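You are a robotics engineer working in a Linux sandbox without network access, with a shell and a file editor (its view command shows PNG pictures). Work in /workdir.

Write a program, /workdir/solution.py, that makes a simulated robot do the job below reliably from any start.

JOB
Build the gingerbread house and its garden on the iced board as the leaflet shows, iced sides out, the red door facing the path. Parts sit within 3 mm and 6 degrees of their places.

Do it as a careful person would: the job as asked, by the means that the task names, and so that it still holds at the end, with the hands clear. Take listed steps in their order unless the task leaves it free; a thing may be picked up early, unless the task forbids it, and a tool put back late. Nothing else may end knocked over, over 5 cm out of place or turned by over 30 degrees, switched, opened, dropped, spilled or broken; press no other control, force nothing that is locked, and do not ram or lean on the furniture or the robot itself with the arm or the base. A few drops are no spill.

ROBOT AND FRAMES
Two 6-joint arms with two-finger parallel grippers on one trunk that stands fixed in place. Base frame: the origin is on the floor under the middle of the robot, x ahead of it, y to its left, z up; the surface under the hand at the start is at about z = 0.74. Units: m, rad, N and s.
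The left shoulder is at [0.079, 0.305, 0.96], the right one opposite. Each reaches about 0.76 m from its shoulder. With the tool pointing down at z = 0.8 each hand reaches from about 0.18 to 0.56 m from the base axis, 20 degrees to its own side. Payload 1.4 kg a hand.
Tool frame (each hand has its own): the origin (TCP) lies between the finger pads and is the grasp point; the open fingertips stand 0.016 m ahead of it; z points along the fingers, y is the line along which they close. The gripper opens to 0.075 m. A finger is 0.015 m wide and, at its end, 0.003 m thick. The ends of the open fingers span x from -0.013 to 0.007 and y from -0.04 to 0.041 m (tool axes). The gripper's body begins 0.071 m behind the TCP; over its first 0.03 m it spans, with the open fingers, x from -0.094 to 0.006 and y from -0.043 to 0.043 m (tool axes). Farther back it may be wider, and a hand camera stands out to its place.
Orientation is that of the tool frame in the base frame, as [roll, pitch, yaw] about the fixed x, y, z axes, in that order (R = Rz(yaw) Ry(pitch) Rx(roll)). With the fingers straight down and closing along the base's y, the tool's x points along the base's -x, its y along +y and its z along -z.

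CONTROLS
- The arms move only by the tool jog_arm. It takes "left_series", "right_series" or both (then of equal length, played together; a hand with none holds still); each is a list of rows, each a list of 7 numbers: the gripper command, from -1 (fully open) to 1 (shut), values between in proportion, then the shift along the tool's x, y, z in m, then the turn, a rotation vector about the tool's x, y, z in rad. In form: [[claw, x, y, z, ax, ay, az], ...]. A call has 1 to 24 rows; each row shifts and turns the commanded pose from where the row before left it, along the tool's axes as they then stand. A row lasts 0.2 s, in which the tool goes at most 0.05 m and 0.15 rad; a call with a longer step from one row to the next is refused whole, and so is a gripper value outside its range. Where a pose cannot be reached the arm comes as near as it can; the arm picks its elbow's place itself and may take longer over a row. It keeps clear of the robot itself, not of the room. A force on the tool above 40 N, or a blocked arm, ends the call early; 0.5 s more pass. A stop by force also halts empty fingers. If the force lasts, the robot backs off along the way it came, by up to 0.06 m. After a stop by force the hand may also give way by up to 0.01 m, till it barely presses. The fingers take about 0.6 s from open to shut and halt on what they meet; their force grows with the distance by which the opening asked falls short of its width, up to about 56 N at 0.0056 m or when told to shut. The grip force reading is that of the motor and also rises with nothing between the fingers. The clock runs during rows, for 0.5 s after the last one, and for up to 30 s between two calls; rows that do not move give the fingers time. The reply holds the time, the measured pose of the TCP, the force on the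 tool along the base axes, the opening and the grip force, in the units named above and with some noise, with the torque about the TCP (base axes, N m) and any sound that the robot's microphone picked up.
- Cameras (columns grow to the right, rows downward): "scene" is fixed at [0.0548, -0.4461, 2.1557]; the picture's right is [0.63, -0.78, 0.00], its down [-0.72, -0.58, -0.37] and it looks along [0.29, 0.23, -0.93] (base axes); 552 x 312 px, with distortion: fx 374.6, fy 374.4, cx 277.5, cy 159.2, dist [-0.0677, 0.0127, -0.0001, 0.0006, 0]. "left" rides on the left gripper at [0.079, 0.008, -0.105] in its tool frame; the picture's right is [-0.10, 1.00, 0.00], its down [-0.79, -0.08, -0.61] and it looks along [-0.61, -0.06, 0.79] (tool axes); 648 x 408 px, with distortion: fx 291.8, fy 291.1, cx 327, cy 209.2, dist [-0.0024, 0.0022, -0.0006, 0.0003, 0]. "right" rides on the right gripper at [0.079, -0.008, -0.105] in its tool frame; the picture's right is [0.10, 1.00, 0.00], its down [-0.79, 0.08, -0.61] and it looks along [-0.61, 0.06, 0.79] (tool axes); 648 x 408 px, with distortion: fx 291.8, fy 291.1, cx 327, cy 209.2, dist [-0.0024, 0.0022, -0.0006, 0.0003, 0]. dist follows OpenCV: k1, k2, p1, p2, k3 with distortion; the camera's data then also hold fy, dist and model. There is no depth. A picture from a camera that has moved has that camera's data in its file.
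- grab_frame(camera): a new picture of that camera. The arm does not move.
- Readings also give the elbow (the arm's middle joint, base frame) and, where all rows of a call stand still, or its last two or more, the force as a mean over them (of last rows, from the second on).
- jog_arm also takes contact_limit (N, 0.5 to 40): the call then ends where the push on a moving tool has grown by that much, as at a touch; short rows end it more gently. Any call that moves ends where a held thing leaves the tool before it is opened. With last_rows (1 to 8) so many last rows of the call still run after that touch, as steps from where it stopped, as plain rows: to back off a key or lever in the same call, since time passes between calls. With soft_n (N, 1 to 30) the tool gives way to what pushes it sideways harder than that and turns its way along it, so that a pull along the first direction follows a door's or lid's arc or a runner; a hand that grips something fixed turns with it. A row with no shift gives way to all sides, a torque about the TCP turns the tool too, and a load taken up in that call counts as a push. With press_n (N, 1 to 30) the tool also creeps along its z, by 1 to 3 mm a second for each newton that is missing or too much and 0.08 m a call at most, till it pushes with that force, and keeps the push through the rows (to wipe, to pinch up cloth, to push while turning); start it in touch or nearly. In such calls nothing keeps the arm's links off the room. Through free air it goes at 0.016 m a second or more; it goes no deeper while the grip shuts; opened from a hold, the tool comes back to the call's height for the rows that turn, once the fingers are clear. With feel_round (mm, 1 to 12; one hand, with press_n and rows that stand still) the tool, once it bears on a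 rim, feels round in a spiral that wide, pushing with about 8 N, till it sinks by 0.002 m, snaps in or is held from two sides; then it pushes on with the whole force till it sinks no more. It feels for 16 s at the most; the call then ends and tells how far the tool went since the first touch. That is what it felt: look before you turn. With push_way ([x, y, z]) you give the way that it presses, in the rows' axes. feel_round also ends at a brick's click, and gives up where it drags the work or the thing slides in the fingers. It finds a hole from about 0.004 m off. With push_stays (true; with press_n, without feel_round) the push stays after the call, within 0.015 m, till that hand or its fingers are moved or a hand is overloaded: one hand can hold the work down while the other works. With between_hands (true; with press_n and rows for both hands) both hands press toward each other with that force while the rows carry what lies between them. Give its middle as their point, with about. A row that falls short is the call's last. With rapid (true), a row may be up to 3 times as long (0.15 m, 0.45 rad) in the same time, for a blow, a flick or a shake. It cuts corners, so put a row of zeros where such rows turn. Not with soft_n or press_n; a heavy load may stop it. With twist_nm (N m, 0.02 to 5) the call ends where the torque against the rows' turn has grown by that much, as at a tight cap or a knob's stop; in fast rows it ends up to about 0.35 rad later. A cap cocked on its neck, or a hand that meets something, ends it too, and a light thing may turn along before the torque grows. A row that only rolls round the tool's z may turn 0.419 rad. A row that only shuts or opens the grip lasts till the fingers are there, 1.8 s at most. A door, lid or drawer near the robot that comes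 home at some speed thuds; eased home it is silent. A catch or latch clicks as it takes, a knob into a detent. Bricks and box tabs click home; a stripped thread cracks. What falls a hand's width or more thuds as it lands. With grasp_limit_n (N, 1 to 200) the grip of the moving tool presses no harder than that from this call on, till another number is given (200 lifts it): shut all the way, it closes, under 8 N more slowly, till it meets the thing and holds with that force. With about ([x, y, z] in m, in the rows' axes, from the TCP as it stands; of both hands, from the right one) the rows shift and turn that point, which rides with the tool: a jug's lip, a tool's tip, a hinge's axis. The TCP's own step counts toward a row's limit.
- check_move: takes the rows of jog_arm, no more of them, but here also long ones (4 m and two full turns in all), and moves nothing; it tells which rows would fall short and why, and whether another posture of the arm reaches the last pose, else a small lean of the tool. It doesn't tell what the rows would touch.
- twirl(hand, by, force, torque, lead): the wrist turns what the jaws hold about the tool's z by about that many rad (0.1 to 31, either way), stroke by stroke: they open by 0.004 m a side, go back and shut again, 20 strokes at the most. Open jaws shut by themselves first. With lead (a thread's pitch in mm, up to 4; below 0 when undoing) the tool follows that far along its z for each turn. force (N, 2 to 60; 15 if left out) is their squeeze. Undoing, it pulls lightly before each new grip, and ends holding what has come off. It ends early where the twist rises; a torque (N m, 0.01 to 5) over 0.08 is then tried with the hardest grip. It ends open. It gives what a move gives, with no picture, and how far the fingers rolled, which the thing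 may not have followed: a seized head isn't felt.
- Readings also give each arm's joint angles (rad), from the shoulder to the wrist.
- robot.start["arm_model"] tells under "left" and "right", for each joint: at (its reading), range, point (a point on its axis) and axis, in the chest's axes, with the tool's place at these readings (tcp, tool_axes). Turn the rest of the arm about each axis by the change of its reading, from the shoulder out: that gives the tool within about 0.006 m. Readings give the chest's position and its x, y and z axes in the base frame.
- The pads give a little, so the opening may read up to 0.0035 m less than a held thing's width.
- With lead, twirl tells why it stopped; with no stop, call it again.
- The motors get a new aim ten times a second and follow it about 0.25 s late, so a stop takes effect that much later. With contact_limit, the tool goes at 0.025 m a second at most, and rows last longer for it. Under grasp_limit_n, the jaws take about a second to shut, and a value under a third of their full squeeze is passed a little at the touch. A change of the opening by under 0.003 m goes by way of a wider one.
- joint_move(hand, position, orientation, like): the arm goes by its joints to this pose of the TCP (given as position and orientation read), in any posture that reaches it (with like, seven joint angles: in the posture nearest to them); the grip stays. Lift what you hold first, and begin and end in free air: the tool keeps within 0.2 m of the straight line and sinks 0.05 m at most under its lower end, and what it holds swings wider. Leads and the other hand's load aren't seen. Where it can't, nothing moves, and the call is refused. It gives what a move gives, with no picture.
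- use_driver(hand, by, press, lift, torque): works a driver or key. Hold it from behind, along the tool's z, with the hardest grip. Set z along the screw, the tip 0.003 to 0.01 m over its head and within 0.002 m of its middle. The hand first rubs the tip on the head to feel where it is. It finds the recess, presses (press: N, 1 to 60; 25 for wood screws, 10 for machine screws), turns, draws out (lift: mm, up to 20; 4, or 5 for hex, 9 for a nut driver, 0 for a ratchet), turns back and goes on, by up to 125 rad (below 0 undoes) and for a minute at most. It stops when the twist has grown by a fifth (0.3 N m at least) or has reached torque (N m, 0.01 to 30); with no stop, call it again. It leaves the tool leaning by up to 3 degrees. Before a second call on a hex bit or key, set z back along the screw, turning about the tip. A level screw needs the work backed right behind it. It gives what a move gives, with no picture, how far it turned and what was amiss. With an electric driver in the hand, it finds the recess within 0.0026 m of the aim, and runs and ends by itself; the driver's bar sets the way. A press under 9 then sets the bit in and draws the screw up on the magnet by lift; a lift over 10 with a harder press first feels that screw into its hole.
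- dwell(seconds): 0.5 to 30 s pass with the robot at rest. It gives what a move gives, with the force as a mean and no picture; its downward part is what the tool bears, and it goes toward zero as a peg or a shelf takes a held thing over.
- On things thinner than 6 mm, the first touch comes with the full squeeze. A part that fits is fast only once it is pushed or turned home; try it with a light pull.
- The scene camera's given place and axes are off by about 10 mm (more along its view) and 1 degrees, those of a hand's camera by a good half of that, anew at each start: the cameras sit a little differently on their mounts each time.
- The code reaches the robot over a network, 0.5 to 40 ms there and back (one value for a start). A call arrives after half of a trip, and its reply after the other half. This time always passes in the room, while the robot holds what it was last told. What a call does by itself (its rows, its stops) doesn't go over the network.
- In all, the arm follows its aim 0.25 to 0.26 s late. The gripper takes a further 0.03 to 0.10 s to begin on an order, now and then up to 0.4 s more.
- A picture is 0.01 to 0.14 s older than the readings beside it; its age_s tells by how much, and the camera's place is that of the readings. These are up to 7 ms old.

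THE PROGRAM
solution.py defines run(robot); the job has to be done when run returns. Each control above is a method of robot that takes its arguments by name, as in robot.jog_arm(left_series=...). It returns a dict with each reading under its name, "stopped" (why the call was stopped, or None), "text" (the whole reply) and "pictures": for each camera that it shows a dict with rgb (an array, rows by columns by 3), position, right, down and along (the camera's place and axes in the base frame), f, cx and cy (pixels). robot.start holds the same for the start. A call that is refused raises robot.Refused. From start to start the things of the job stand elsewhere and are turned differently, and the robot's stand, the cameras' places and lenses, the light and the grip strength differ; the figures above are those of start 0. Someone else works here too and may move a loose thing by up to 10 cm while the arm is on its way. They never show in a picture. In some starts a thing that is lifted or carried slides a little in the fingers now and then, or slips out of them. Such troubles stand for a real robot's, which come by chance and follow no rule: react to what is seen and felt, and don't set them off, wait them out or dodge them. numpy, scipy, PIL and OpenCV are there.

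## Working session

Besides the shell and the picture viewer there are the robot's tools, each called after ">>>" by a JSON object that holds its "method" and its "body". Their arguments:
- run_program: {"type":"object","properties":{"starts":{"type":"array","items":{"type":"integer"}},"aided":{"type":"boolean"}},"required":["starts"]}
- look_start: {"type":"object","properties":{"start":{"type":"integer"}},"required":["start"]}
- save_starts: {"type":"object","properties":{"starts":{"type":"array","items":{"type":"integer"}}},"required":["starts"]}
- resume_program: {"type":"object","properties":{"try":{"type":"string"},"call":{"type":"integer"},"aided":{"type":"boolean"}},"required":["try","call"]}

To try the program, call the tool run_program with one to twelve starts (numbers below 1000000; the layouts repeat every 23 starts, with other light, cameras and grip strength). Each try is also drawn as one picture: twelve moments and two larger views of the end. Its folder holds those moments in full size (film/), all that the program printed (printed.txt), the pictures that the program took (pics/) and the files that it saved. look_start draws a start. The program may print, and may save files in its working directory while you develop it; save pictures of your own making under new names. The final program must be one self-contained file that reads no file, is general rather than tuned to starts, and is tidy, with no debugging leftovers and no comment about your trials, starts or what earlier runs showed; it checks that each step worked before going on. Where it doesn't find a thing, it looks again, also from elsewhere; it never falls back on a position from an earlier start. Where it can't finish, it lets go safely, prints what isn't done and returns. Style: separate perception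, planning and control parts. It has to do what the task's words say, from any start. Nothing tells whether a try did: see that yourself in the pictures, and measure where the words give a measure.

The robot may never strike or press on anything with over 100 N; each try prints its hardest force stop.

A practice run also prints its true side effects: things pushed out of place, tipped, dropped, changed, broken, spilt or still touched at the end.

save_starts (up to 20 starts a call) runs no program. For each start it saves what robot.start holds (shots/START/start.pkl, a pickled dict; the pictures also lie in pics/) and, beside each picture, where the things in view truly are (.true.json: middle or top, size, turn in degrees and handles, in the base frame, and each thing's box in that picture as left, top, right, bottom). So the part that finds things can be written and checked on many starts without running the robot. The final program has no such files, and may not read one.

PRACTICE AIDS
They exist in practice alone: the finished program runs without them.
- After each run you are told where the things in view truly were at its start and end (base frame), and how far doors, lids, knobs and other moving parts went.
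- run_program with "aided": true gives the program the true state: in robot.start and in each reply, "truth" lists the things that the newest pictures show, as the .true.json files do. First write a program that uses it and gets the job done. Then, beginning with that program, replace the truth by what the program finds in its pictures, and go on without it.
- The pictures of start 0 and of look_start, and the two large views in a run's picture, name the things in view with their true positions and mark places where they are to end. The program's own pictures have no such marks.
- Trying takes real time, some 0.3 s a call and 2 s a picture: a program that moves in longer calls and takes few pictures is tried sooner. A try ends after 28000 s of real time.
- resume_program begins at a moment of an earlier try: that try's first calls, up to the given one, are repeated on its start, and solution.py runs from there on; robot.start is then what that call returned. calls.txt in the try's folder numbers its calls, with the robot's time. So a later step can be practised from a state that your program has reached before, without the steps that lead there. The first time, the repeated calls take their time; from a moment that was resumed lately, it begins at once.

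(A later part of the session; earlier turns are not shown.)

```bash
cd /workdir && cat src/55_world.py && cat src/70_motion.py
```

```text
# ============================================================================
# The world: what is believed to be where, and how pictures correct it
# ============================================================================

FACING = turn(z=-90 * DEG)
FURNITURE = Boxes(np.array([shift(0.6, 0, TABLE_Z - 0.2), shift(0.0, 0, 0.775), shift(0, 0, 1.3)]),
                  np.array([(0.7, 1.2, 0.2), (0.15, 0.42, 0.11), (0.06, 0.06, 0.5)]))
ON_TABLE = np.array([0.05, 0.05, 0.0007, 0.002, 0.002, 0.12])
SEATED = np.array([0.0007, 0.0004, 0.0006, 0.012, 0.006, 0.008])
TIPPED = np.array([0.0003, 0.0003, 0, 0.04, 0, 0])
IN_HAND = np.array([0.002, 0.0008, 0.002, 0.025, 0.04, 0.025])    # in the tool's axes
CREEP = np.array([0.0006, 0.00015, 0.0006, 0.005, 0.02, 0.005])
SLIDE = np.array([0.009, 0.0005, 0.009, 0.02, 0.25, 0.02])
SWIVELS = shift(z=0.006) @ turns(1, np.array([-0.3, -0.15, 0.15, 0.3])) @ shift(z=-0.006)  # round the pads
ROLLS = {"stick": np.array([0, 0, 0, 0.4, 0, 0]), "cane": np.array([0, 0, 0, 0, 0, 0.12])}
STRAY = np.array([0.005, 0.005, 0.005, 0.1, 0.1, 0.1])
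TURNINGS = nudges(np.c_[np.zeros((700, 3)), Rotation.random(700, random_state=1).as_rotvec()])
UNSEEN = Boxes(shift(0.55, 0, 0.78)[None], np.array([(0.3, 0.75, 0.1)]))  # where things not yet found may be


class World:
    def __init__(self, start):
        self.belief = Belief()
        self.arms = [Arm(name, start, self.belief) for name in SIDES]
        self.overhead = Body("scene camera", local=read_camera(start["pictures"]["scene"]))
        self.belief.doubt(self.overhead, (0.008, 0.008, 0.015, 0.015, 0.015, 0.015))
        self.board = Body("board", board_shape(), local=shift(0.5, 0, BOARD_Z) @ FACING)
        self.leaflet = Body("leaflet", leaflet_shape(),
                            local=shift(0.7, 0, TABLE_Z) @ FACING @ turn(x=-27 * DEG))
        self.racks = [Body(name, rack_shape(name), local=shift(0.5, 0, RACK_Z) @ FACING) for name in RACKS]
        self.pieces = [Body(kind, SHAPES[kind], rack, seat)
                       for rack in self.racks for kind, seat in RACKS[rack.name]]
        self.homes = {piece: Place(piece.parent, piece.name, piece.name, piece.local) for piece in self.pieces}
        self.stands = {}  # where each piece was last taken from
        self.places = leaflet_steps(self.board)
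        self.unknown = [self.board, self.leaflet] + self.racks
        for piece in self.pieces:
            self.belief.doubt(piece, SEATED)

    def other(self, arm):
        return self.arms[arm is self.arms[0]]

    def on(self, support):
        """A thing and the pieces that it carries."""
        return [support] + [piece for piece in self.pieces if piece.parent is support]

    def things(self):
        return [body for body in [self.board, self.leaflet] + self.racks + self.pieces
                if not any(body.rides_on(missing) for missing in self.unknown)]

    def bodies(self):
        return self.things() + [body for arm in self.arms for body in arm.bodies()]

    def obstacles(self, without=()):
        """All that stands on the table."""
        held = [arm.held for arm in self.arms]
        boxes = [body.boxes() for body in self.things() if body not in held and body not in without]
        return Boxes.join([FURNITURE] + boxes + [UNSEEN] * any(
            body in self.unknown for body in [self.board] + self.racks))

    def around(self, arm):
        return Boxes.join([self.obstacles(), self.other(arm).boxes()])

    def jostle(self, piece, sigma, pivot=None):
        """A piece has been handled: it is known only this well, and a round one may have rolled."""
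        self.belief.doubt(piece, sigma, pivot)
        self.belief.loosen(piece, ROLLS.get(piece.name, np.zeros(6)))

    def rattle(self, piece):
        """A piece may have tipped or rolled as far as its slot lets it."""
        self.belief.loosen(piece, ROLLS.get(piece.name, TIPPED))

    def sway(self, angle=0.012):
        """The house has been touched: its gables may have tipped in their slots, taking the rest along."""
        steps = {}
        for place in self.places:
            if place.piece is not None and place.kind in HOUSE:
                height, foot, pose = HOUSE[place.kind], shifts(place.pose[:3, 3] - (0, 0, 0.005)), place.piece.local
                move = shift(y=angle * height) if height else foot @ turn(x=-angle) @ inverse(foot)
                steps[place.piece] = offset(pose, move @ pose)
        if steps:
            self.belief.loosen_together(steps)

    def swayed(self, place):
        """By how much the gables have tipped away from the robot, where a wall or a roof is to meet them."""
        if place.kind not in ("wall", "roof") or place.support is not self.board:
            return 0.0
        spot = (0, 0, HOUSE[place.kind])
        return sum((apply(gable.piece.local, spot) - apply(gable.pose, spot))[1]
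                   for gable in self.places if "gable" in gable.kind and gable.piece) / 2

    def claim(self, piece):
        """Note the place, if any, that a piece has been found in."""
        for place in self.places + [self.homes[piece]]:
            if place.piece in (None, piece) and place.bears(piece):
                piece.attach(place.support)
                place.piece = piece
            elif place.piece is piece:
                place.piece = None

    def lose(self, piece):
        piece.attach(None)
        if piece not in self.unknown:
            self.unknown.append(piece)
        for place in self.places:
            if place.piece is piece:
                place.piece = None


class Eyes:
    """Takes pictures and fits the world to them."""

    def __init__(self, robot, world):
        self.robot, self.world, self.belief = robot, world, world.belief

    def view(self, arm=None):
        name = arm.name if arm else "scene"
        picture = self.robot.grab_frame(camera=name)["pictures"][name]
        if arm:
            arm.take_picture(picture)
        return View(picture, arm.camera if arm else self.world.overhead, self.world.bodies())

    def fit(self, views, wanted, stages):
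        return Fit(self.belief, [view.but(bodies=self.world.bodies()) for view in views], wanted, stages)

    def match(self, views, wanted, judged, stages, share=0.5, edges=25):
        """Fit the wanted bodies; adopt the result if the judged ones agree with the views."""
        fit = self.fit(views, wanted, stages)
        count, found = fit.agreement(judged)
        if count >= edges and found >= share:
            fit.accept()
            return True
        return False

    def surprises(self, views, piece):
        return [Surprise(view.but(bodies=self.world.bodies()), piece) for view in views]

    def choose(self, views, piece, others, guesses, sigma, pivot, beat, share):
        """Adopt the best of the fits that start from these poses of a piece, if it is good."""
        home, covariance, merits = piece.local, self.belief.covariance.copy(), []

        def suppose(pose):
            piece.put(pose)
            self.world.jostle(piece, sigma, pivot)

        for pose in guesses:
            suppose(pose)
            merits.append(self.fit(views, [piece] + others, NORMAL).merit([piece]))
        if max(merits) > beat:
            suppose(guesses[np.argmax(merits)])
            if self.match(views, [piece] + others, [piece], NORMAL, share):
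                return True
        piece.local, self.belief.covariance = home, covariance
        return False

    def track(self, views, piece, others, stages):
        """Measure a held piece, which may have slid, along with other bodies; tell whether it was made out."""
        tool = piece.parent
        self.belief.loosen(piece, CREEP, tool.pose)
        plain = self.fit(views, [piece] + others, stages)
        count, found = plain.agreement([piece])
        if found < (0.78 if stages is NORMAL else 0.68):
            slides = nudges(SLIDE * np.random.default_rng(0).standard_normal((2000, 6)))
            guesses = np.r_[tool.pose @ SWIVELS @ piece.local, hunt(
                self.surprises(views, piece), piece.shape, tool.pose @ slides @ piece.local, tool.pose, SLIDE / 4)]
            if self.choose(views, piece, others, guesses, IN_HAND, tool.pose,
                           max(plain.merit([piece]), 0) + 0.12 * count + 8, 0.65):
                return True
        if found > 0.45 or others and plain.agreement(others)[1] > 0.6:
            plain.accept()
        return count >= 25 and found >= 0.5

    def review(self, views):
        """Measure all that is built; returns how well each piece in sight agrees with the views."""
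        built = self.world.on(self.world.board)
        self.world.sway(0.02)
        for piece in built[1:]:
            self.belief.loosen(piece, SEATED)
        fit = self.fit(views, built, NORMAL)
        count, found = fit.agreement(built[:1])
        if count < 80 or found < 0.5:
            return {}
        fit.accept()
        agreements = {piece: fit.agreement([piece]) for piece in built[1:]}
        return {piece: found for piece, (count, found) in agreements.items() if count >= 50}

    def calibrate(self, arm, view):
        """Where the hand's camera sits, from the fingers that it sees."""
        return self.match([view], arm.fingers, arm.fingers, ROUGH)

    def find(self, view, body, share=0.45):
        """Search the table for the board, the leaflet or a rack."""
        world, home = self.world, body.local
        if body not in world.unknown:
            world.unknown.append(body)
        members = world.on(body)
        body.local = frame(home[:3, 3], rot((0, 0, -np.pi / 2 - heading(home))) @ home[:3, :3])
        ground = Ground(view.but(bodies=world.bodies()), 0.005)
        radius = 0.36 if body is world.leaflet else 0.22
        world.unknown.remove(body)
        for likeness, pose in ground.candidates(body, members, radius, np.arange(-60, 61, 7.5) * DEG):
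            body.local = pose
            self.belief.doubt(body, (0.05, 0.05, 0.02, 0.05, 0.1, 0.1) if body is world.leaflet else ON_TABLE)
            if likeness > 0.4 and self.match([view], members, members, ROUGH, share, 80):
                return True
        body.local = home
        world.unknown.append(body)
        return False

    def find_stray(self, views, piece):
        """Search the views for a piece that lies or leans somewhere."""
        world, shape, rng = self.world, piece.shape, np.random.default_rng(0)
        surprises = self.surprises(views, piece)
        flat = np.concatenate([turns(2, np.arange(0, 360, 10) * DEG) @ turn(x=k * 90 * DEG) for k in (-1, 1)])
        eye, home = views[0].camera.pose[:3, 3], world.homes[piece]
        likely = [piece.pose, home.support.pose @ home.pose, world.stands.get(piece, piece.pose)] + [
            world.board.pose @ way.pose for place in world.places
            if place.kind == piece.name and place.piece is None for way in place.ways_in()[:2]]
        world.unknown.remove(piece)
        if self.choose(views, piece, [], likely, STRAY, None, 15, 0.7):
            world.claim(piece)
            return True
        for spot in surprises[0].blobs(shape):
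            upward = (eye - spot) / (eye - spot)[2]
            lying_ = spot + 0.004 * upward + rng.normal(0, (0.012, 0.012, 0.003), (50, 1, 3))
            leaning = spot + rng.uniform(0, 0.05, (8, 700, 1)) * upward + rng.normal(0, 0.01, (8, 700, 3))
            guesses = [pose for middles, turnings in ((lying_, flat), (leaning, TURNINGS)) for pose in hunt(
                surprises, shape, (shifts(middles) @ turnings @ shifts(-shape.middle)).reshape(-1, 4, 4),
                shifts(spot), STRAY * 1.5)]
            if self.choose(views, piece, [], guesses + likely, STRAY, None, 15, 0.5):
                world.claim(piece)
                return True
        world.unknown.append(piece)
        return False


# ============================================================================
# Control: moving soft arms with friction in their joints
# ============================================================================

FRICTION = np.array([0.005, 0.014, 0.009, 0.0095, 0.008, 0.007])  # lag of each joint, rad
HOLDING = 1.6  # the least squeeze, in N, at which the fingers count as holding something
STRAIN = 0.055  # a tool that lags by this much pushes with some 10 N


def in_rows(start, goals):
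    """Poses that lead through the goals in steps short enough for a row."""
    poses = [start]
    for goal in goals:
        step = offset(poses[-1], goal)
        poses += list(between(poses[-1], goal, int(max(norm(step[:3]) / 0.045, norm(step[3:]) / 0.14)) + 1))
    return poses[1:]


class Drive:
    """Moves one arm. Joints lag their command by their friction, which it makes up for."""

    def __init__(self, robot, world, arm, drives):
        self.robot, self.world, self.arm, self.drives = robot, world, arm, drives
        self.command = arm.read_pose(arm.joints)
        self.grip = float(1 - 2 * min(arm.opening / FULL_OPENING, 1))
        self.droop = np.zeros(6)

    def send(self, postures, grip=None):
        """Command the postures, one a row, and then a row in which only the grip may change."""
        grip = self.grip if grip is None else grip
        poses = in_rows(self.command, self.arm.read_pose(postures))
        poses.append(poses[-1])
        while poses:
            poses = self.play(poses[:24], grip) + poses[24:]

    def play(self, poses, grip):
        """One call; returns the poses that remain if a merely light hold has ended it early."""
        rows = [[self.grip] + offset(a, b).tolist() for a, b in zip([self.command] + poses, poses)]
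        rows[-1][0] = grip
        try:
            reply = self.robot.jog_arm(**{self.arm.name + "_series": rows})
        except self.robot.Refused as refusal:
            raise Stuck("the %s arm would not move: %s" % (self.arm.name, refusal))
        self.grip = grip
        for arm in self.world.arms:
            arm.take_reading(reply)
        self.command, cut_short = poses[-1], "out of reach" in reply["text"]
        for drive in self.drives.values() if reply["stopped"] or cut_short else ():
            drive.regain()
        if any(arm.held and arm.squeeze < HOLDING for arm in self.world.arms):
            raise Stuck("a piece has slipped out of the fingers")
        if cut_short:
            raise Stuck("the %s arm cannot get there" % self.arm.name)
        if not reply["stopped"]:
            return []
        if "held thing" not in reply["stopped"]:
            raise Stuck("the %s arm was stopped: %s" % (self.arm.name, reply["stopped"]))
        nearest = np.argmin([norm(offset(self.command, pose) * np.repeat((1, 0.2), 3)) for pose in poses])
        return in_rows(self.command, poses[nearest:])

    def regain(self):
        """Set the command anew to where the arm is, after a call that may have left it elsewhere."""
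        arm = self.arm
        self.command = arm.read_pose(arm.joints)
        with contextlib.suppress(self.robot.Refused):
            arm.take_reading(self.robot.joint_move(
                hand=arm.name, position=self.command[:3, 3].tolist(), like=arm.angles,
                orientation=Rotation.from_matrix(self.command[:3, :3]).as_euler("xyz").tolist()))

    def lag(self):
        return self.arm.read_joints(self.command) - self.arm.joints - self.droop

    def learn(self, change):
        """After a free move, what lag is not friction is droop; a stretched arm lags for other reasons."""
        moved = (np.abs(change) > 0.012) & (self.arm.joints[2] > 0.7)
        self.droop += 0.25 * moved * np.clip(self.lag() - FRICTION * np.sign(change), -0.012, 0.012)

    def leg(self, a, b, obstacles):
        """Postures for the rows from a to b: slow near things, and towards both ends."""
        line = joint_line(a, b, 0.02)
        done = np.abs(line - a).max(axis=1)
        pace = np.minimum(np.interp(self.arm.boxes(line).gap(obstacles), (0.005, 0.035), (0.025, 0.09)),
                          0.025 + 0.7 * np.minimum(done, done[-1] - done))
        rows = np.r_[0, np.cumsum(2 * np.diff(done) / (pace[1:] + pace[:-1]))]
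        shares = np.interp(np.linspace(0, rows[-1], int(rows[-1]) + 2)[1:], rows, np.linspace(0, 1, len(line)))
        return a + np.outer(shares, b - a) + self.droop + FRICTION * np.clip((b - a) / 0.003, -1, 1)

    def travel(self, path):
        """Go through postures in the free air."""
        obstacles = self.world.around(self.arm)
        legs = [(a, b) for a, b in zip([self.arm.joints] + path, path) if np.abs(b - a).max() > 0.002]
        if legs:
            self.send(np.concatenate([self.leg(a, b, obstacles) for a, b in legs]))
            self.learn(legs[-1][1] - legs[-1][0])

    def glide(self, *goals, pace=0.012, free=True, load=0.0):
        """Move the true tool straight through poses nearby, by the pace in each row."""
        arm, poses, ways = self.arm, [self.arm.tool.pose], []
        for goal in goals:
            step = offset(poses[-1], goal)
            count = int(max(norm(step[:3]), 0.2 * norm(step[3:])) / pace) + 1
            poses += list(between(poses[-1], goal, count))
            ways += [count] * count
        changes = arm.solve(np.array(poses))
        ways = np.clip(np.diff(changes, axis=0) * np.array(ways)[:, None] / 0.0015, -1, 1)
        backlash = arm.flaws.values[12:] * np.abs(ways) * (np.sign(ways) - arm.slack_side)
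        before, rest = arm.joints, arm.joints + self.droop + load
        self.send(rest + np.r_[0.8 * FRICTION * ways[:1], changes[1:] - changes[0] + backlash + FRICTION * ways])
        if free and len(goals) == 1:
            self.learn(arm.joints - before)

    def settle(self, goal, spots, tolerance, tries=4):
        """Glide until spots on the tool are where the goal puts them; returns by how much they miss.

        A stretched arm tends to overshoot, so less is asked with each try."""
        for attempt in range(tries):
            if misfit(self.arm.tool.pose, goal, spots) < tolerance * (1 + 0.3 * attempt):
                break
            self.glide(goal)
        return misfit(self.arm.tool.pose, goal, spots)

    def draw_back(self):
        self.glide(self.arm.tool.pose @ shift(z=-STAND_OFF), pace=0.008, free=False)

    def jaws(self, width):
        """The jaws shake the joints loose, so the arm is first relieved of what it still lags."""
        self.send([self.arm.joints + 0.5 * self.droop], float(np.clip(1 - 2 * width / FULL_OPENING, -1, 1)))

    def prepare(self, width):
        """The jaws step by whole millimetres from where they stand, so they start from shut."""
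        self.jaws(0.0)
        self.jaws(width)

    def pinch(self, width, firmly):
        """Biscuits shatter under a firm squeeze: for them, ask for just a little less than the width."""
        self.jaws((width / MM // 2 * 2 + 0.4 - 2 * firmly) * MM)
        return self.arm.squeeze > HOLDING

    def push(self, goal, stride):
        """Glide in strides against a load that the joints give way to; returns the share of the way made."""
        arm, start = self.arm, self.arm.tool.pose
        move, done = offset(start, goal), 0.0
        length = norm(move[:3])
        for _ in range(int(length / stride) + 10):
            if done > length - 0.002 or norm(offset(arm.read_pose(arm.joints), self.command)[:3]) > STRAIN:
                break
            self.press_on(start @ nudge(move * min((done + stride) / length, 1)))
            done = offset(start, arm.tool.pose)[:3] @ move[:3] / length
        return done / length

    def press_on(self, goal):
        """Glide on, keeping up the force that the joints already bear beyond their friction."""
        lag = self.lag()
        self.glide(goal, pace=0.004, free=False, load=lag - np.clip(lag, -FRICTION, FRICTION))
```

```bash
cd /workdir && cat src/60_plan.py
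```

```text
# ============================================================================
# Planning: grasps, handovers, paths and points of view
# ============================================================================

STAND_OFF = 0.045     # a grasp is approached from this far back along the fingers
SPARE = 0.014         # by this much the fingers open wider than what they take
LEEWAY = 0.007        # and by this much when they let go
LIFT = 0.025          # a piece is drawn this far out of its rack
MEETING_POINTS = [(0.36, 0, 0.93), (0.3, 0, 0.96), (0.4, 0, 1.0), (0.35, 0.1, 0.97), (0.35, -0.1, 0.97)]
GRACE = 0.002         # a plan keeps this much room in reserve for the grasp to turn out differently
HOVER = 0.006         # the gap over its place at which a piece is lined up


class Grasps:
    """Tool poses in a piece's frame, with the widths gripped and a cost for each."""

    def __init__(self, poses, widths, costs):
        self.poses, self.widths, self.costs = map(np.asarray, (poses, widths, costs))
        self.openings = np.minimum(self.widths + SPARE, FULL_OPENING)

    def __getitem__(self, index):
        return Grasps(self.poses[index], self.widths[index], self.costs[index])

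    def __len__(self):
        return len(self.costs)

    def plus(self, costs):
        return Grasps(self.poses, self.widths, self.costs + costs)

    def likeness(self, pose):
        apart = (self.poses - pose)[:, :3, 1:] / (1, 0.4, 0.02)
        return np.exp(-np.sum(apart ** 2, axis=(1, 2)))

    def best(self, count):
        """The cheapest ones, thinned out so that they differ."""
        rank, chosen = self.costs.copy(), []
        while len(chosen) < count and np.isfinite(rank).any():
            chosen.append(rank.argmin())
            rank += self.likeness(self.poses[chosen[-1]])
            rank[chosen[-1]] = np.inf
        return self[np.array(chosen, int)]


def present_grasp(arm):
    return Grasps([inverse(arm.held.local)], [arm.width], [0.0])


def both_ways(tip, closing, along, width, cost):
    """The two tool poses that put the fingertips at a point, given in millimetres."""
    return [(frame((tip - 14.5 * along) * MM, np.c_[np.cross(y, along), y, along]), width * MM, cost)
            for y in (closing, -closing)]


def pinches(shape, slack):
    """Grasps on a biscuit's two faces, from every side; best within some slack of its middle."""
    mask = np.zeros((500, 500), np.uint8)
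    cv2.fillPoly(mask, [np.rint(loop + 250).astype(np.int32) for loop in shape.loops], 1)
    z, x = np.argwhere(mask).mean(axis=0) - 250
    middle, grasps = np.array([x, 0, z]), []

    def inside(points):
        return mask[tuple(np.rint(points[..., [2, 0]].T + 250).astype(int))]

    for angle, aside in itertools.product(np.arange(0, 360, 15) * DEG, range(-63, 64, 7)):
        along = np.array([np.sin(angle), 0, -np.cos(angle)])
        side = np.cross((0, 1, 0), along)
        line = middle + aside * side + np.outer(np.arange(-90, 90), along)
        hits = inside(line)
        for depth in (9.5, 15, 22, 30) if hits.any() else ():
            tip = line[hits.argmax()] + depth * along
            pad = tip + np.array([a * side - b * along for a in range(-6, 7, 2) for b in range(1, 20, 2)])
            cover, after_slide = inside(pad).mean(), inside(pad + (0, 0, 15)).mean()
            if cover > 0.35 and inside(tip - 2 * along):
                cost = (5 * (1 - cover) ** 2 + 4 * (1 - after_slide) ** 4
                        + norm((tip - 8 * along - middle) / (slack, 60, 60)) ** 2)
                grasps += both_ways(tip, np.array([0.0, 1, 0]), along, THICK, cost)
    return grasps


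def clasps(centre, closing, depth, cost):
    """Grasps across a cane at one spot, from all round the level line of closing."""
    ways = [rot(angle * DEG * np.array(closing)) @ (0, 0, 1) for angle in range(0, 360, 15)]
    return [grasp for along in ways for grasp in both_ways(centre + depth * along, np.array(closing), along, 7.7, cost)]


def nips():
    """Grasps across the stick, with the leading corner of the fingertips a little past its axis."""
    return [(turn(x=roll * DEG) @ at(x, 0, past, yaw) @ turn(y=-tilt * DEG) @ at(-7 * np.sign(tilt) - 1.5, 0, -14.5),
             10.8 * MM, (x / 36) ** 2 + 2.5 / past + (tilt / 90) ** 2)
            for x, roll, yaw, tilt, past in itertools.product(
                (-30, -15, 0, 15, 30), range(0, 360, 15), (0, 180), range(-45, 76, 15), (2, 4, 6.5))]


def grasp_set(kind):
    """Biscuits are taken only by their faces; across their edges they break."""
    shape, grasps = SHAPES[kind], []
    if kind == "cane":
        for z, angle in itertools.product((12, 26, 40), np.arange(0, 180, 22.5) * DEG):
            grasps += clasps((0, 0, z), (np.sin(angle), np.cos(angle), 0.0), 9, 1.3)
        grasps += clasps((6, 0, 58), (0.0, 1.0, 0.0), 12, 0.2)
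    grasps = grasps or (nips() if kind == "stick" else pinches(shape, 15 if kind == "fence" else 60))
    grasps = Grasps(*zip(*grasps))
    return grasps[hand_boxes(grasps.poses, grasps.openings).gap(shape.boxes) > 0.0015]


def edge_pushes():
    """Tool poses, in a rack's frame, with both fingertips before its near side."""
    return Grasps(*zip(*[
        push for y, pitch in itertools.product((-88, -94), np.array((15, 22, 30)) * DEG) for push in both_ways(
            np.array([0, y, -9.0]), np.array([1.0, 0, 0]), np.array([0, np.sin(pitch), -np.cos(pitch)]), 46, 1 - pitch)]))


def until_touch(tool, opening, way, boxes):
    """The tool pose, shifted along a way, at which the fingers come up against these boxes."""
    tools = shifts(np.outer(np.arange(0, 0.03, 0.0005), way)) @ tool
    clear = finger_boxes(tools, opening).gap(boxes) > 0
    return tools[np.argmax(clear[:-1] & ~clear[1:])]


def prods(shape, way):
    """Tool poses, in a gable's frame, with the fingertips before the face that is to be pushed this way."""
    choices = []
    for yaw, pitch in itertools.product(range(-45, 46, 15), np.array((35, 50, 65)) * DEG):
        axes = rot((0, 0, yaw * DEG))
        along = axes @ (way * np.sin(pitch) - (0, 0, np.cos(pitch)))
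        choices += [(shifts(-HOVER * way) @ until_touch(pose, SPARE, way, shape.boxes), width, cost)
                    for pose, width, cost in both_ways((0, 0, 68) - 25 * way, axes[:, 0], along, 0, (yaw / 45) ** 2)]
    choices = Grasps(*zip(*choices))
    return choices[hand_boxes(choices.poses, SPARE).gap(shape.boxes) > 0.8 * HOVER]


def penalty(value, least, ample):
    """A cost that is small for an ample value, and grows without bound towards the least."""
    return np.where(value > least, ((ample - least) / np.maximum(value - least, 1e-9)) ** 1.5 / 4, np.inf)


def posture_cost(arm, tools, grace=0.0):
    return penalty(margin(arm.solve(tools)) + 10 * grace, 0.0, 0.2)


def station_cost(arm, piece, grasps, spare, rise, obstacles, grace=0.0):
    """The cost of taking or leaving a piece at a pose, by each grasp."""
    tools = piece @ grasps.poses
    above = rise * (1 + 0.025 / max(norm(rise), 0.001))
    stops = np.stack([tools, tools @ shift(z=-STAND_OFF), shifts(rise) @ tools, tools, shifts(above) @ tools])
    costs = posture_cost(arm, stops[:3], grace).max(axis=0)
    able = np.flatnonzero(costs < 20)
    costs[costs >= 20] = np.inf
    if len(able):
        openings = np.minimum(np.add.outer((spare, spare, 0, 0, 0), grasps.widths[able]), FULL_OPENING)
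        gaps = arm.boxes(arm.solve(stops[:, able]), openings, load=False).gap(obstacles, 0.015)
        costs[able] += penalty(gaps.min(axis=0) + grace, 0.0, 0.006)
    return costs


def meeting_cost(first, second, grace=0.0):
    """For each pair of grasps, the cost of two hands holding one piece by them."""
    def room(tools, openings):
        return Boxes.join([hand_boxes(tools, openings), WAKE.boxes.at(tools)])

    costs = np.empty((len(first), len(second)))
    for i, (pose, opening) in enumerate(zip(first.poses, first.openings)):
        gaps = room(inverse(pose) @ second.poses, second.openings).gap(room(np.eye(4), opening), 0.025)
        costs[i] = penalty(gaps + grace, 0.003, 0.016)
    return costs


class Route:
    """How a piece gets to its place: the hands in turn, each with its grasp."""

    def __init__(self, piece, place, cost=np.inf, holds=()):
        self.piece, self.place, self.cost, self.holds = piece, place, cost, holds


class Planner:
    HANDOVER = 4.0
    LEANING = 60.0
    STOPOVER = 3.0

    def __init__(self, world):
        self.world = world
        self.grasps = {kind: grasp_set(kind) for kind in SHAPES}

    def shun(self, piece, grasp):
        """Make grasps like one that failed less likely to be chosen."""
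        grasps = self.grasps[piece.name]
        self.grasps[piece.name] = grasps.plus(2 * grasps.likeness(grasp.poses))

    def way_out(self, piece):
        """The shift that frees a piece from where it is."""
        for place in self.world.places:
            if piece.name == place.kind and norm(place.miss(piece)) < 0.015:
                return self.world.board.pose[:3, :3] @ place.way * max(place.depth + HOVER, LIFT)
        return np.array([0, 0, LIFT])

    def takes(self, arm, piece, rise, grace=0.0):
        """The piece's grasps, with the cost of taking it from where it is."""
        grasps, obstacles = self.grasps[piece.name], self.world.obstacles([piece])
        return grasps.plus(station_cost(arm, piece.pose, grasps, SPARE, rise, obstacles, grace))

    def leaves(self, arm, piece, place, grasps, grace=0.0):
        """For each grasp, the cost of putting a piece in its place, and the pose it then has."""
        support, obstacles = place.support.pose, self.world.obstacles([piece])
        rise = support[:3, :3] @ place.way * (place.depth + HOVER)
        poses = place.poses()
        costs = np.array([station_cost(arm, support @ pose, grasps, LEEWAY, rise, obstacles, grace)
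                          for pose in poses])
        return costs.min(axis=0) + self.LEANING * place.lean, poses[costs.argmin(axis=0)]

    def meeting_poses(self, piece, middle):
        """Poses of the piece in the free air before the board."""
        return shifts(middle) @ TURNINGS @ shifts(-piece.shape.middle)

    def handover_costs(self, piece, giver, given, taken):
        """For each pair of grasps, the cost of passing the piece from one to the other."""
        poses = self.meeting_poses(piece, (0.36, 0, 0.93))[:, None]
        giving = posture_cost(giver, poses @ given.poses).astype(np.float32)
        taking = posture_cost(self.world.other(giver), poses @ taken.poses).astype(np.float32)
        postures = np.array([(column[:, None] + taking).min(axis=0) for column in giving.T])
        return self.HANDOVER + postures + meeting_cost(given, taken)

    def passing_cost(self, giver, given, grasp):
        """The cost of the other hand's coming to this grasp, with the giver standing as it does."""
        tools = giver.tool.pose @ inverse(given.poses[0]) @ grasp.poses @ np.array([np.eye(4), shift(z=-STAND_OFF)])
        return (meeting_cost(given, grasp[None], GRACE)[0, 0]
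                + posture_cost(self.world.other(giver), tools, GRACE).max())

    def first_holds(self, piece):
        return [(arm, self.takes(arm, piece, self.way_out(piece))) for arm in self.world.arms]

    def route(self, piece, place, starts):
        """The cheapest route from any of the first holds, given as arms with their grasps.

        A cane may first be stood in a hole turned another way, and be taken up again from there."""
        world, grasps, places = self.world, self.grasps[piece.name], place.ways_in()
        routes = [self.direct(piece, way, starts) for way in places]
        if place.support is world.board and place.kind == "cane" and routes[0].cost > self.STOPOVER:
            routes += [self.stopover(piece, place, starts, hole.turned(yaw * DEG)) for hole in world.places
                       if hole.kind == "cane" and hole.piece is None for yaw in (-50, -90, -130)]
        for count, way, (arm, first) in itertools.product((1, 2), places, starts):
            least = min(*(route.cost for route in routes), 200) - count * (self.HANDOVER + 1) - first.costs.min()
            if least > 0:
                last = grasps.plus(self.leaves(world.other(arm) if count == 1 else arm, piece, way, grasps)[0])
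                if last.costs.min() < least:
                    stages = [first.best(60)] + [grasps.best(120)] * (count - 1) + [last.best(60)]
                    routes.append(self.relay(piece, way, arm, stages))
        return min(routes, key=lambda route: route.cost)

    def direct(self, piece, place, starts):
        """The cheapest route in one hand."""
        routes = [Route(piece, place)]
        for arm, first in starts:
            first = first[np.isfinite(first.costs)]
            if len(first):
                costs = first.costs + self.leaves(arm, piece, place, first, GRACE if arm.held else 0.0)[0]
                routes.append(Route(piece, place, costs.min(), [(arm, first[costs.argmin()])]))
        return min(routes, key=lambda route: route.cost)

    def stopover(self, piece, place, starts, stop):
        """The route to a stop on the way, at the cost of going on from there too."""
        route = self.direct(piece, stop, starts)
        with piece.supposed(place.support.pose @ route.place.pose):
            route.cost += self.STOPOVER + self.direct(piece, place, self.first_holds(piece)).cost
        return route

    def relay(self, piece, place, arm, stages):
        """The cheapest chain of grasps, one from each stage, with the hands taking turns."""
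        if not all(map(len, stages)):
            return Route(piece, place)
        costs, chains = stages[0].costs, [[(arm, grasp)] for grasp in stages[0]]
        for given, taken in zip(stages, stages[1:]):
            totals = costs[:, None] + self.handover_costs(piece, arm, given, taken) + taken.costs
            arm, costs = self.world.other(arm), totals.min(axis=0)
            chains = [chains[i] + [(arm, grasp)] for i, grasp in zip(totals.argmin(axis=0), taken)]
        return Route(piece, place, costs.min(), chains[costs.argmin()])

    def meeting(self, giver, grasp):
        """The giver's postures for passing its piece on to this grasp, best first."""
        piece, taker = giver.held, self.world.other(giver)
        poses = np.concatenate([self.meeting_poses(piece, middle) for middle in MEETING_POINTS])
        giving, taking = poses @ inverse(piece.local), poses @ grasp.poses
        back = shift(z=-STAND_OFF)
        stops = [(giver, giving), (giver, giving @ back), (taker, taking), (taker, taking @ back)]
        costs = sum(posture_cost(arm, tools) for arm, tools in stops)
        costs += 0.1 * sum(np.abs(arm.solve(tools) - REST).sum(axis=1) for arm, tools in stops[::2])
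        obstacles, choices = self.world.obstacles(), []
        for index in np.argsort(costs)[:40]:
            if np.isfinite(costs[index]):
                gives, takes = giver.solve(giving[index]), taker.solve(taking[index])
                room = min(arm.boxes(arm.solve(tools[index])).gap(obstacles) for arm, tools in stops)
                apart = min(giver.link_boxes(gives).gap(taker.boxes(takes)),
                            taker.link_boxes(takes).gap(giver.boxes(gives)))
                choices.append((costs[index] + penalty(min(room, apart), 0.015, 0.03), index))
        return [giver.solve(giving[index]) for cost, index in sorted(choices) if np.isfinite(cost)]

    def prod(self, place):
        """The hand and the tool pose, in its frame, that push a leaning gable upright; and where the tool ends."""
        world, piece, way = self.world, place.piece, place.pose[1, :3]
        holds, obstacles = prods(piece.shape, way), world.obstacles([piece])
        upright = place.support.pose @ place.pose @ shifts(HOVER * way)
        costs = np.array([holds.costs + sum(station_cost(arm, pose, holds, SPARE, np.zeros(3), obstacles)
                                            for pose in (piece.pose, upright)) for arm in world.arms])
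        hand, index = np.unravel_index(costs.argmin(), costs.shape)
        return costs.min(), world.arms[hand], holds[index], upright @ holds.poses[index]

    def reach_cost(self, piece):
        return min(grasps.costs.min() for _, grasps in self.first_holds(piece))

    def nearer_pose(self, rack):
        """Where a rack is best drawn to for its pieces to be within reach; None if it had better stay."""
        world = self.world
        others = Boxes.join([body.boxes() for body in world.things() if not body.rides_on(rack)])

        def cost(pose):
            with rack.supposed(pose):
                return sum(min(self.reach_cost(piece), 8) for piece in world.on(rack)[1:])

        best, least, room = None, cost(rack.pose) - 0.5, rack.boxes().gap(others, 0.025)
        for distance, aside in itertools.product((0.03, 0.05, 0.07, 0.09, 0.11), (-0.35, 0, 0.35)):
            pose = rack.pose @ shift(aside * distance, -distance)
            if rack.shape.boxes.at(pose).gap(others) >= room and cost(pose) + 12 * distance < least:
                best, least = pose, cost(pose) + 12 * distance
        return best

    def shove(self, rack, goal):
        """The hand and the tool pose, in the rack's frame, that slide it to a goal.

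        It is pushed by its near side, and drawn by open fingers low round one of its biscuits."""
        world, move = self.world, offset(rack.pose, goal)[:3]
        options = [(edge_pushes(), [])] if move[1] > 0 else []
        for piece in world.on(rack)[1:] if move[1] < 0 else ():
            grasps = self.grasps[piece.name]
            poses = piece.local @ grasps.poses
            tips = poses[:, :3] @ (0, 0, 0.0145, 1)
            costs = tips[:, 2] / 0.02 + np.abs(np.cross(tips, move)[:, 2]) / norm(move) / 0.02
            options += [(Grasps(poses, grasps.widths, costs), [piece])] * (piece.name not in CANDY)
        choices = []
        for arm, (holds, between_fingers) in itertools.product(world.arms, options):
            for pose in (rack.pose, goal):
                with rack.supposed(pose):
                    holds = holds.plus(station_cost(arm, pose, holds, SPARE, np.zeros(3),
                                                    world.obstacles(between_fingers)))
            choices.append((holds.costs.min(), arm, holds[holds.costs.argmin()]))
        return min(choices, key=lambda choice: choice[0], default=(np.inf, None, None))
```

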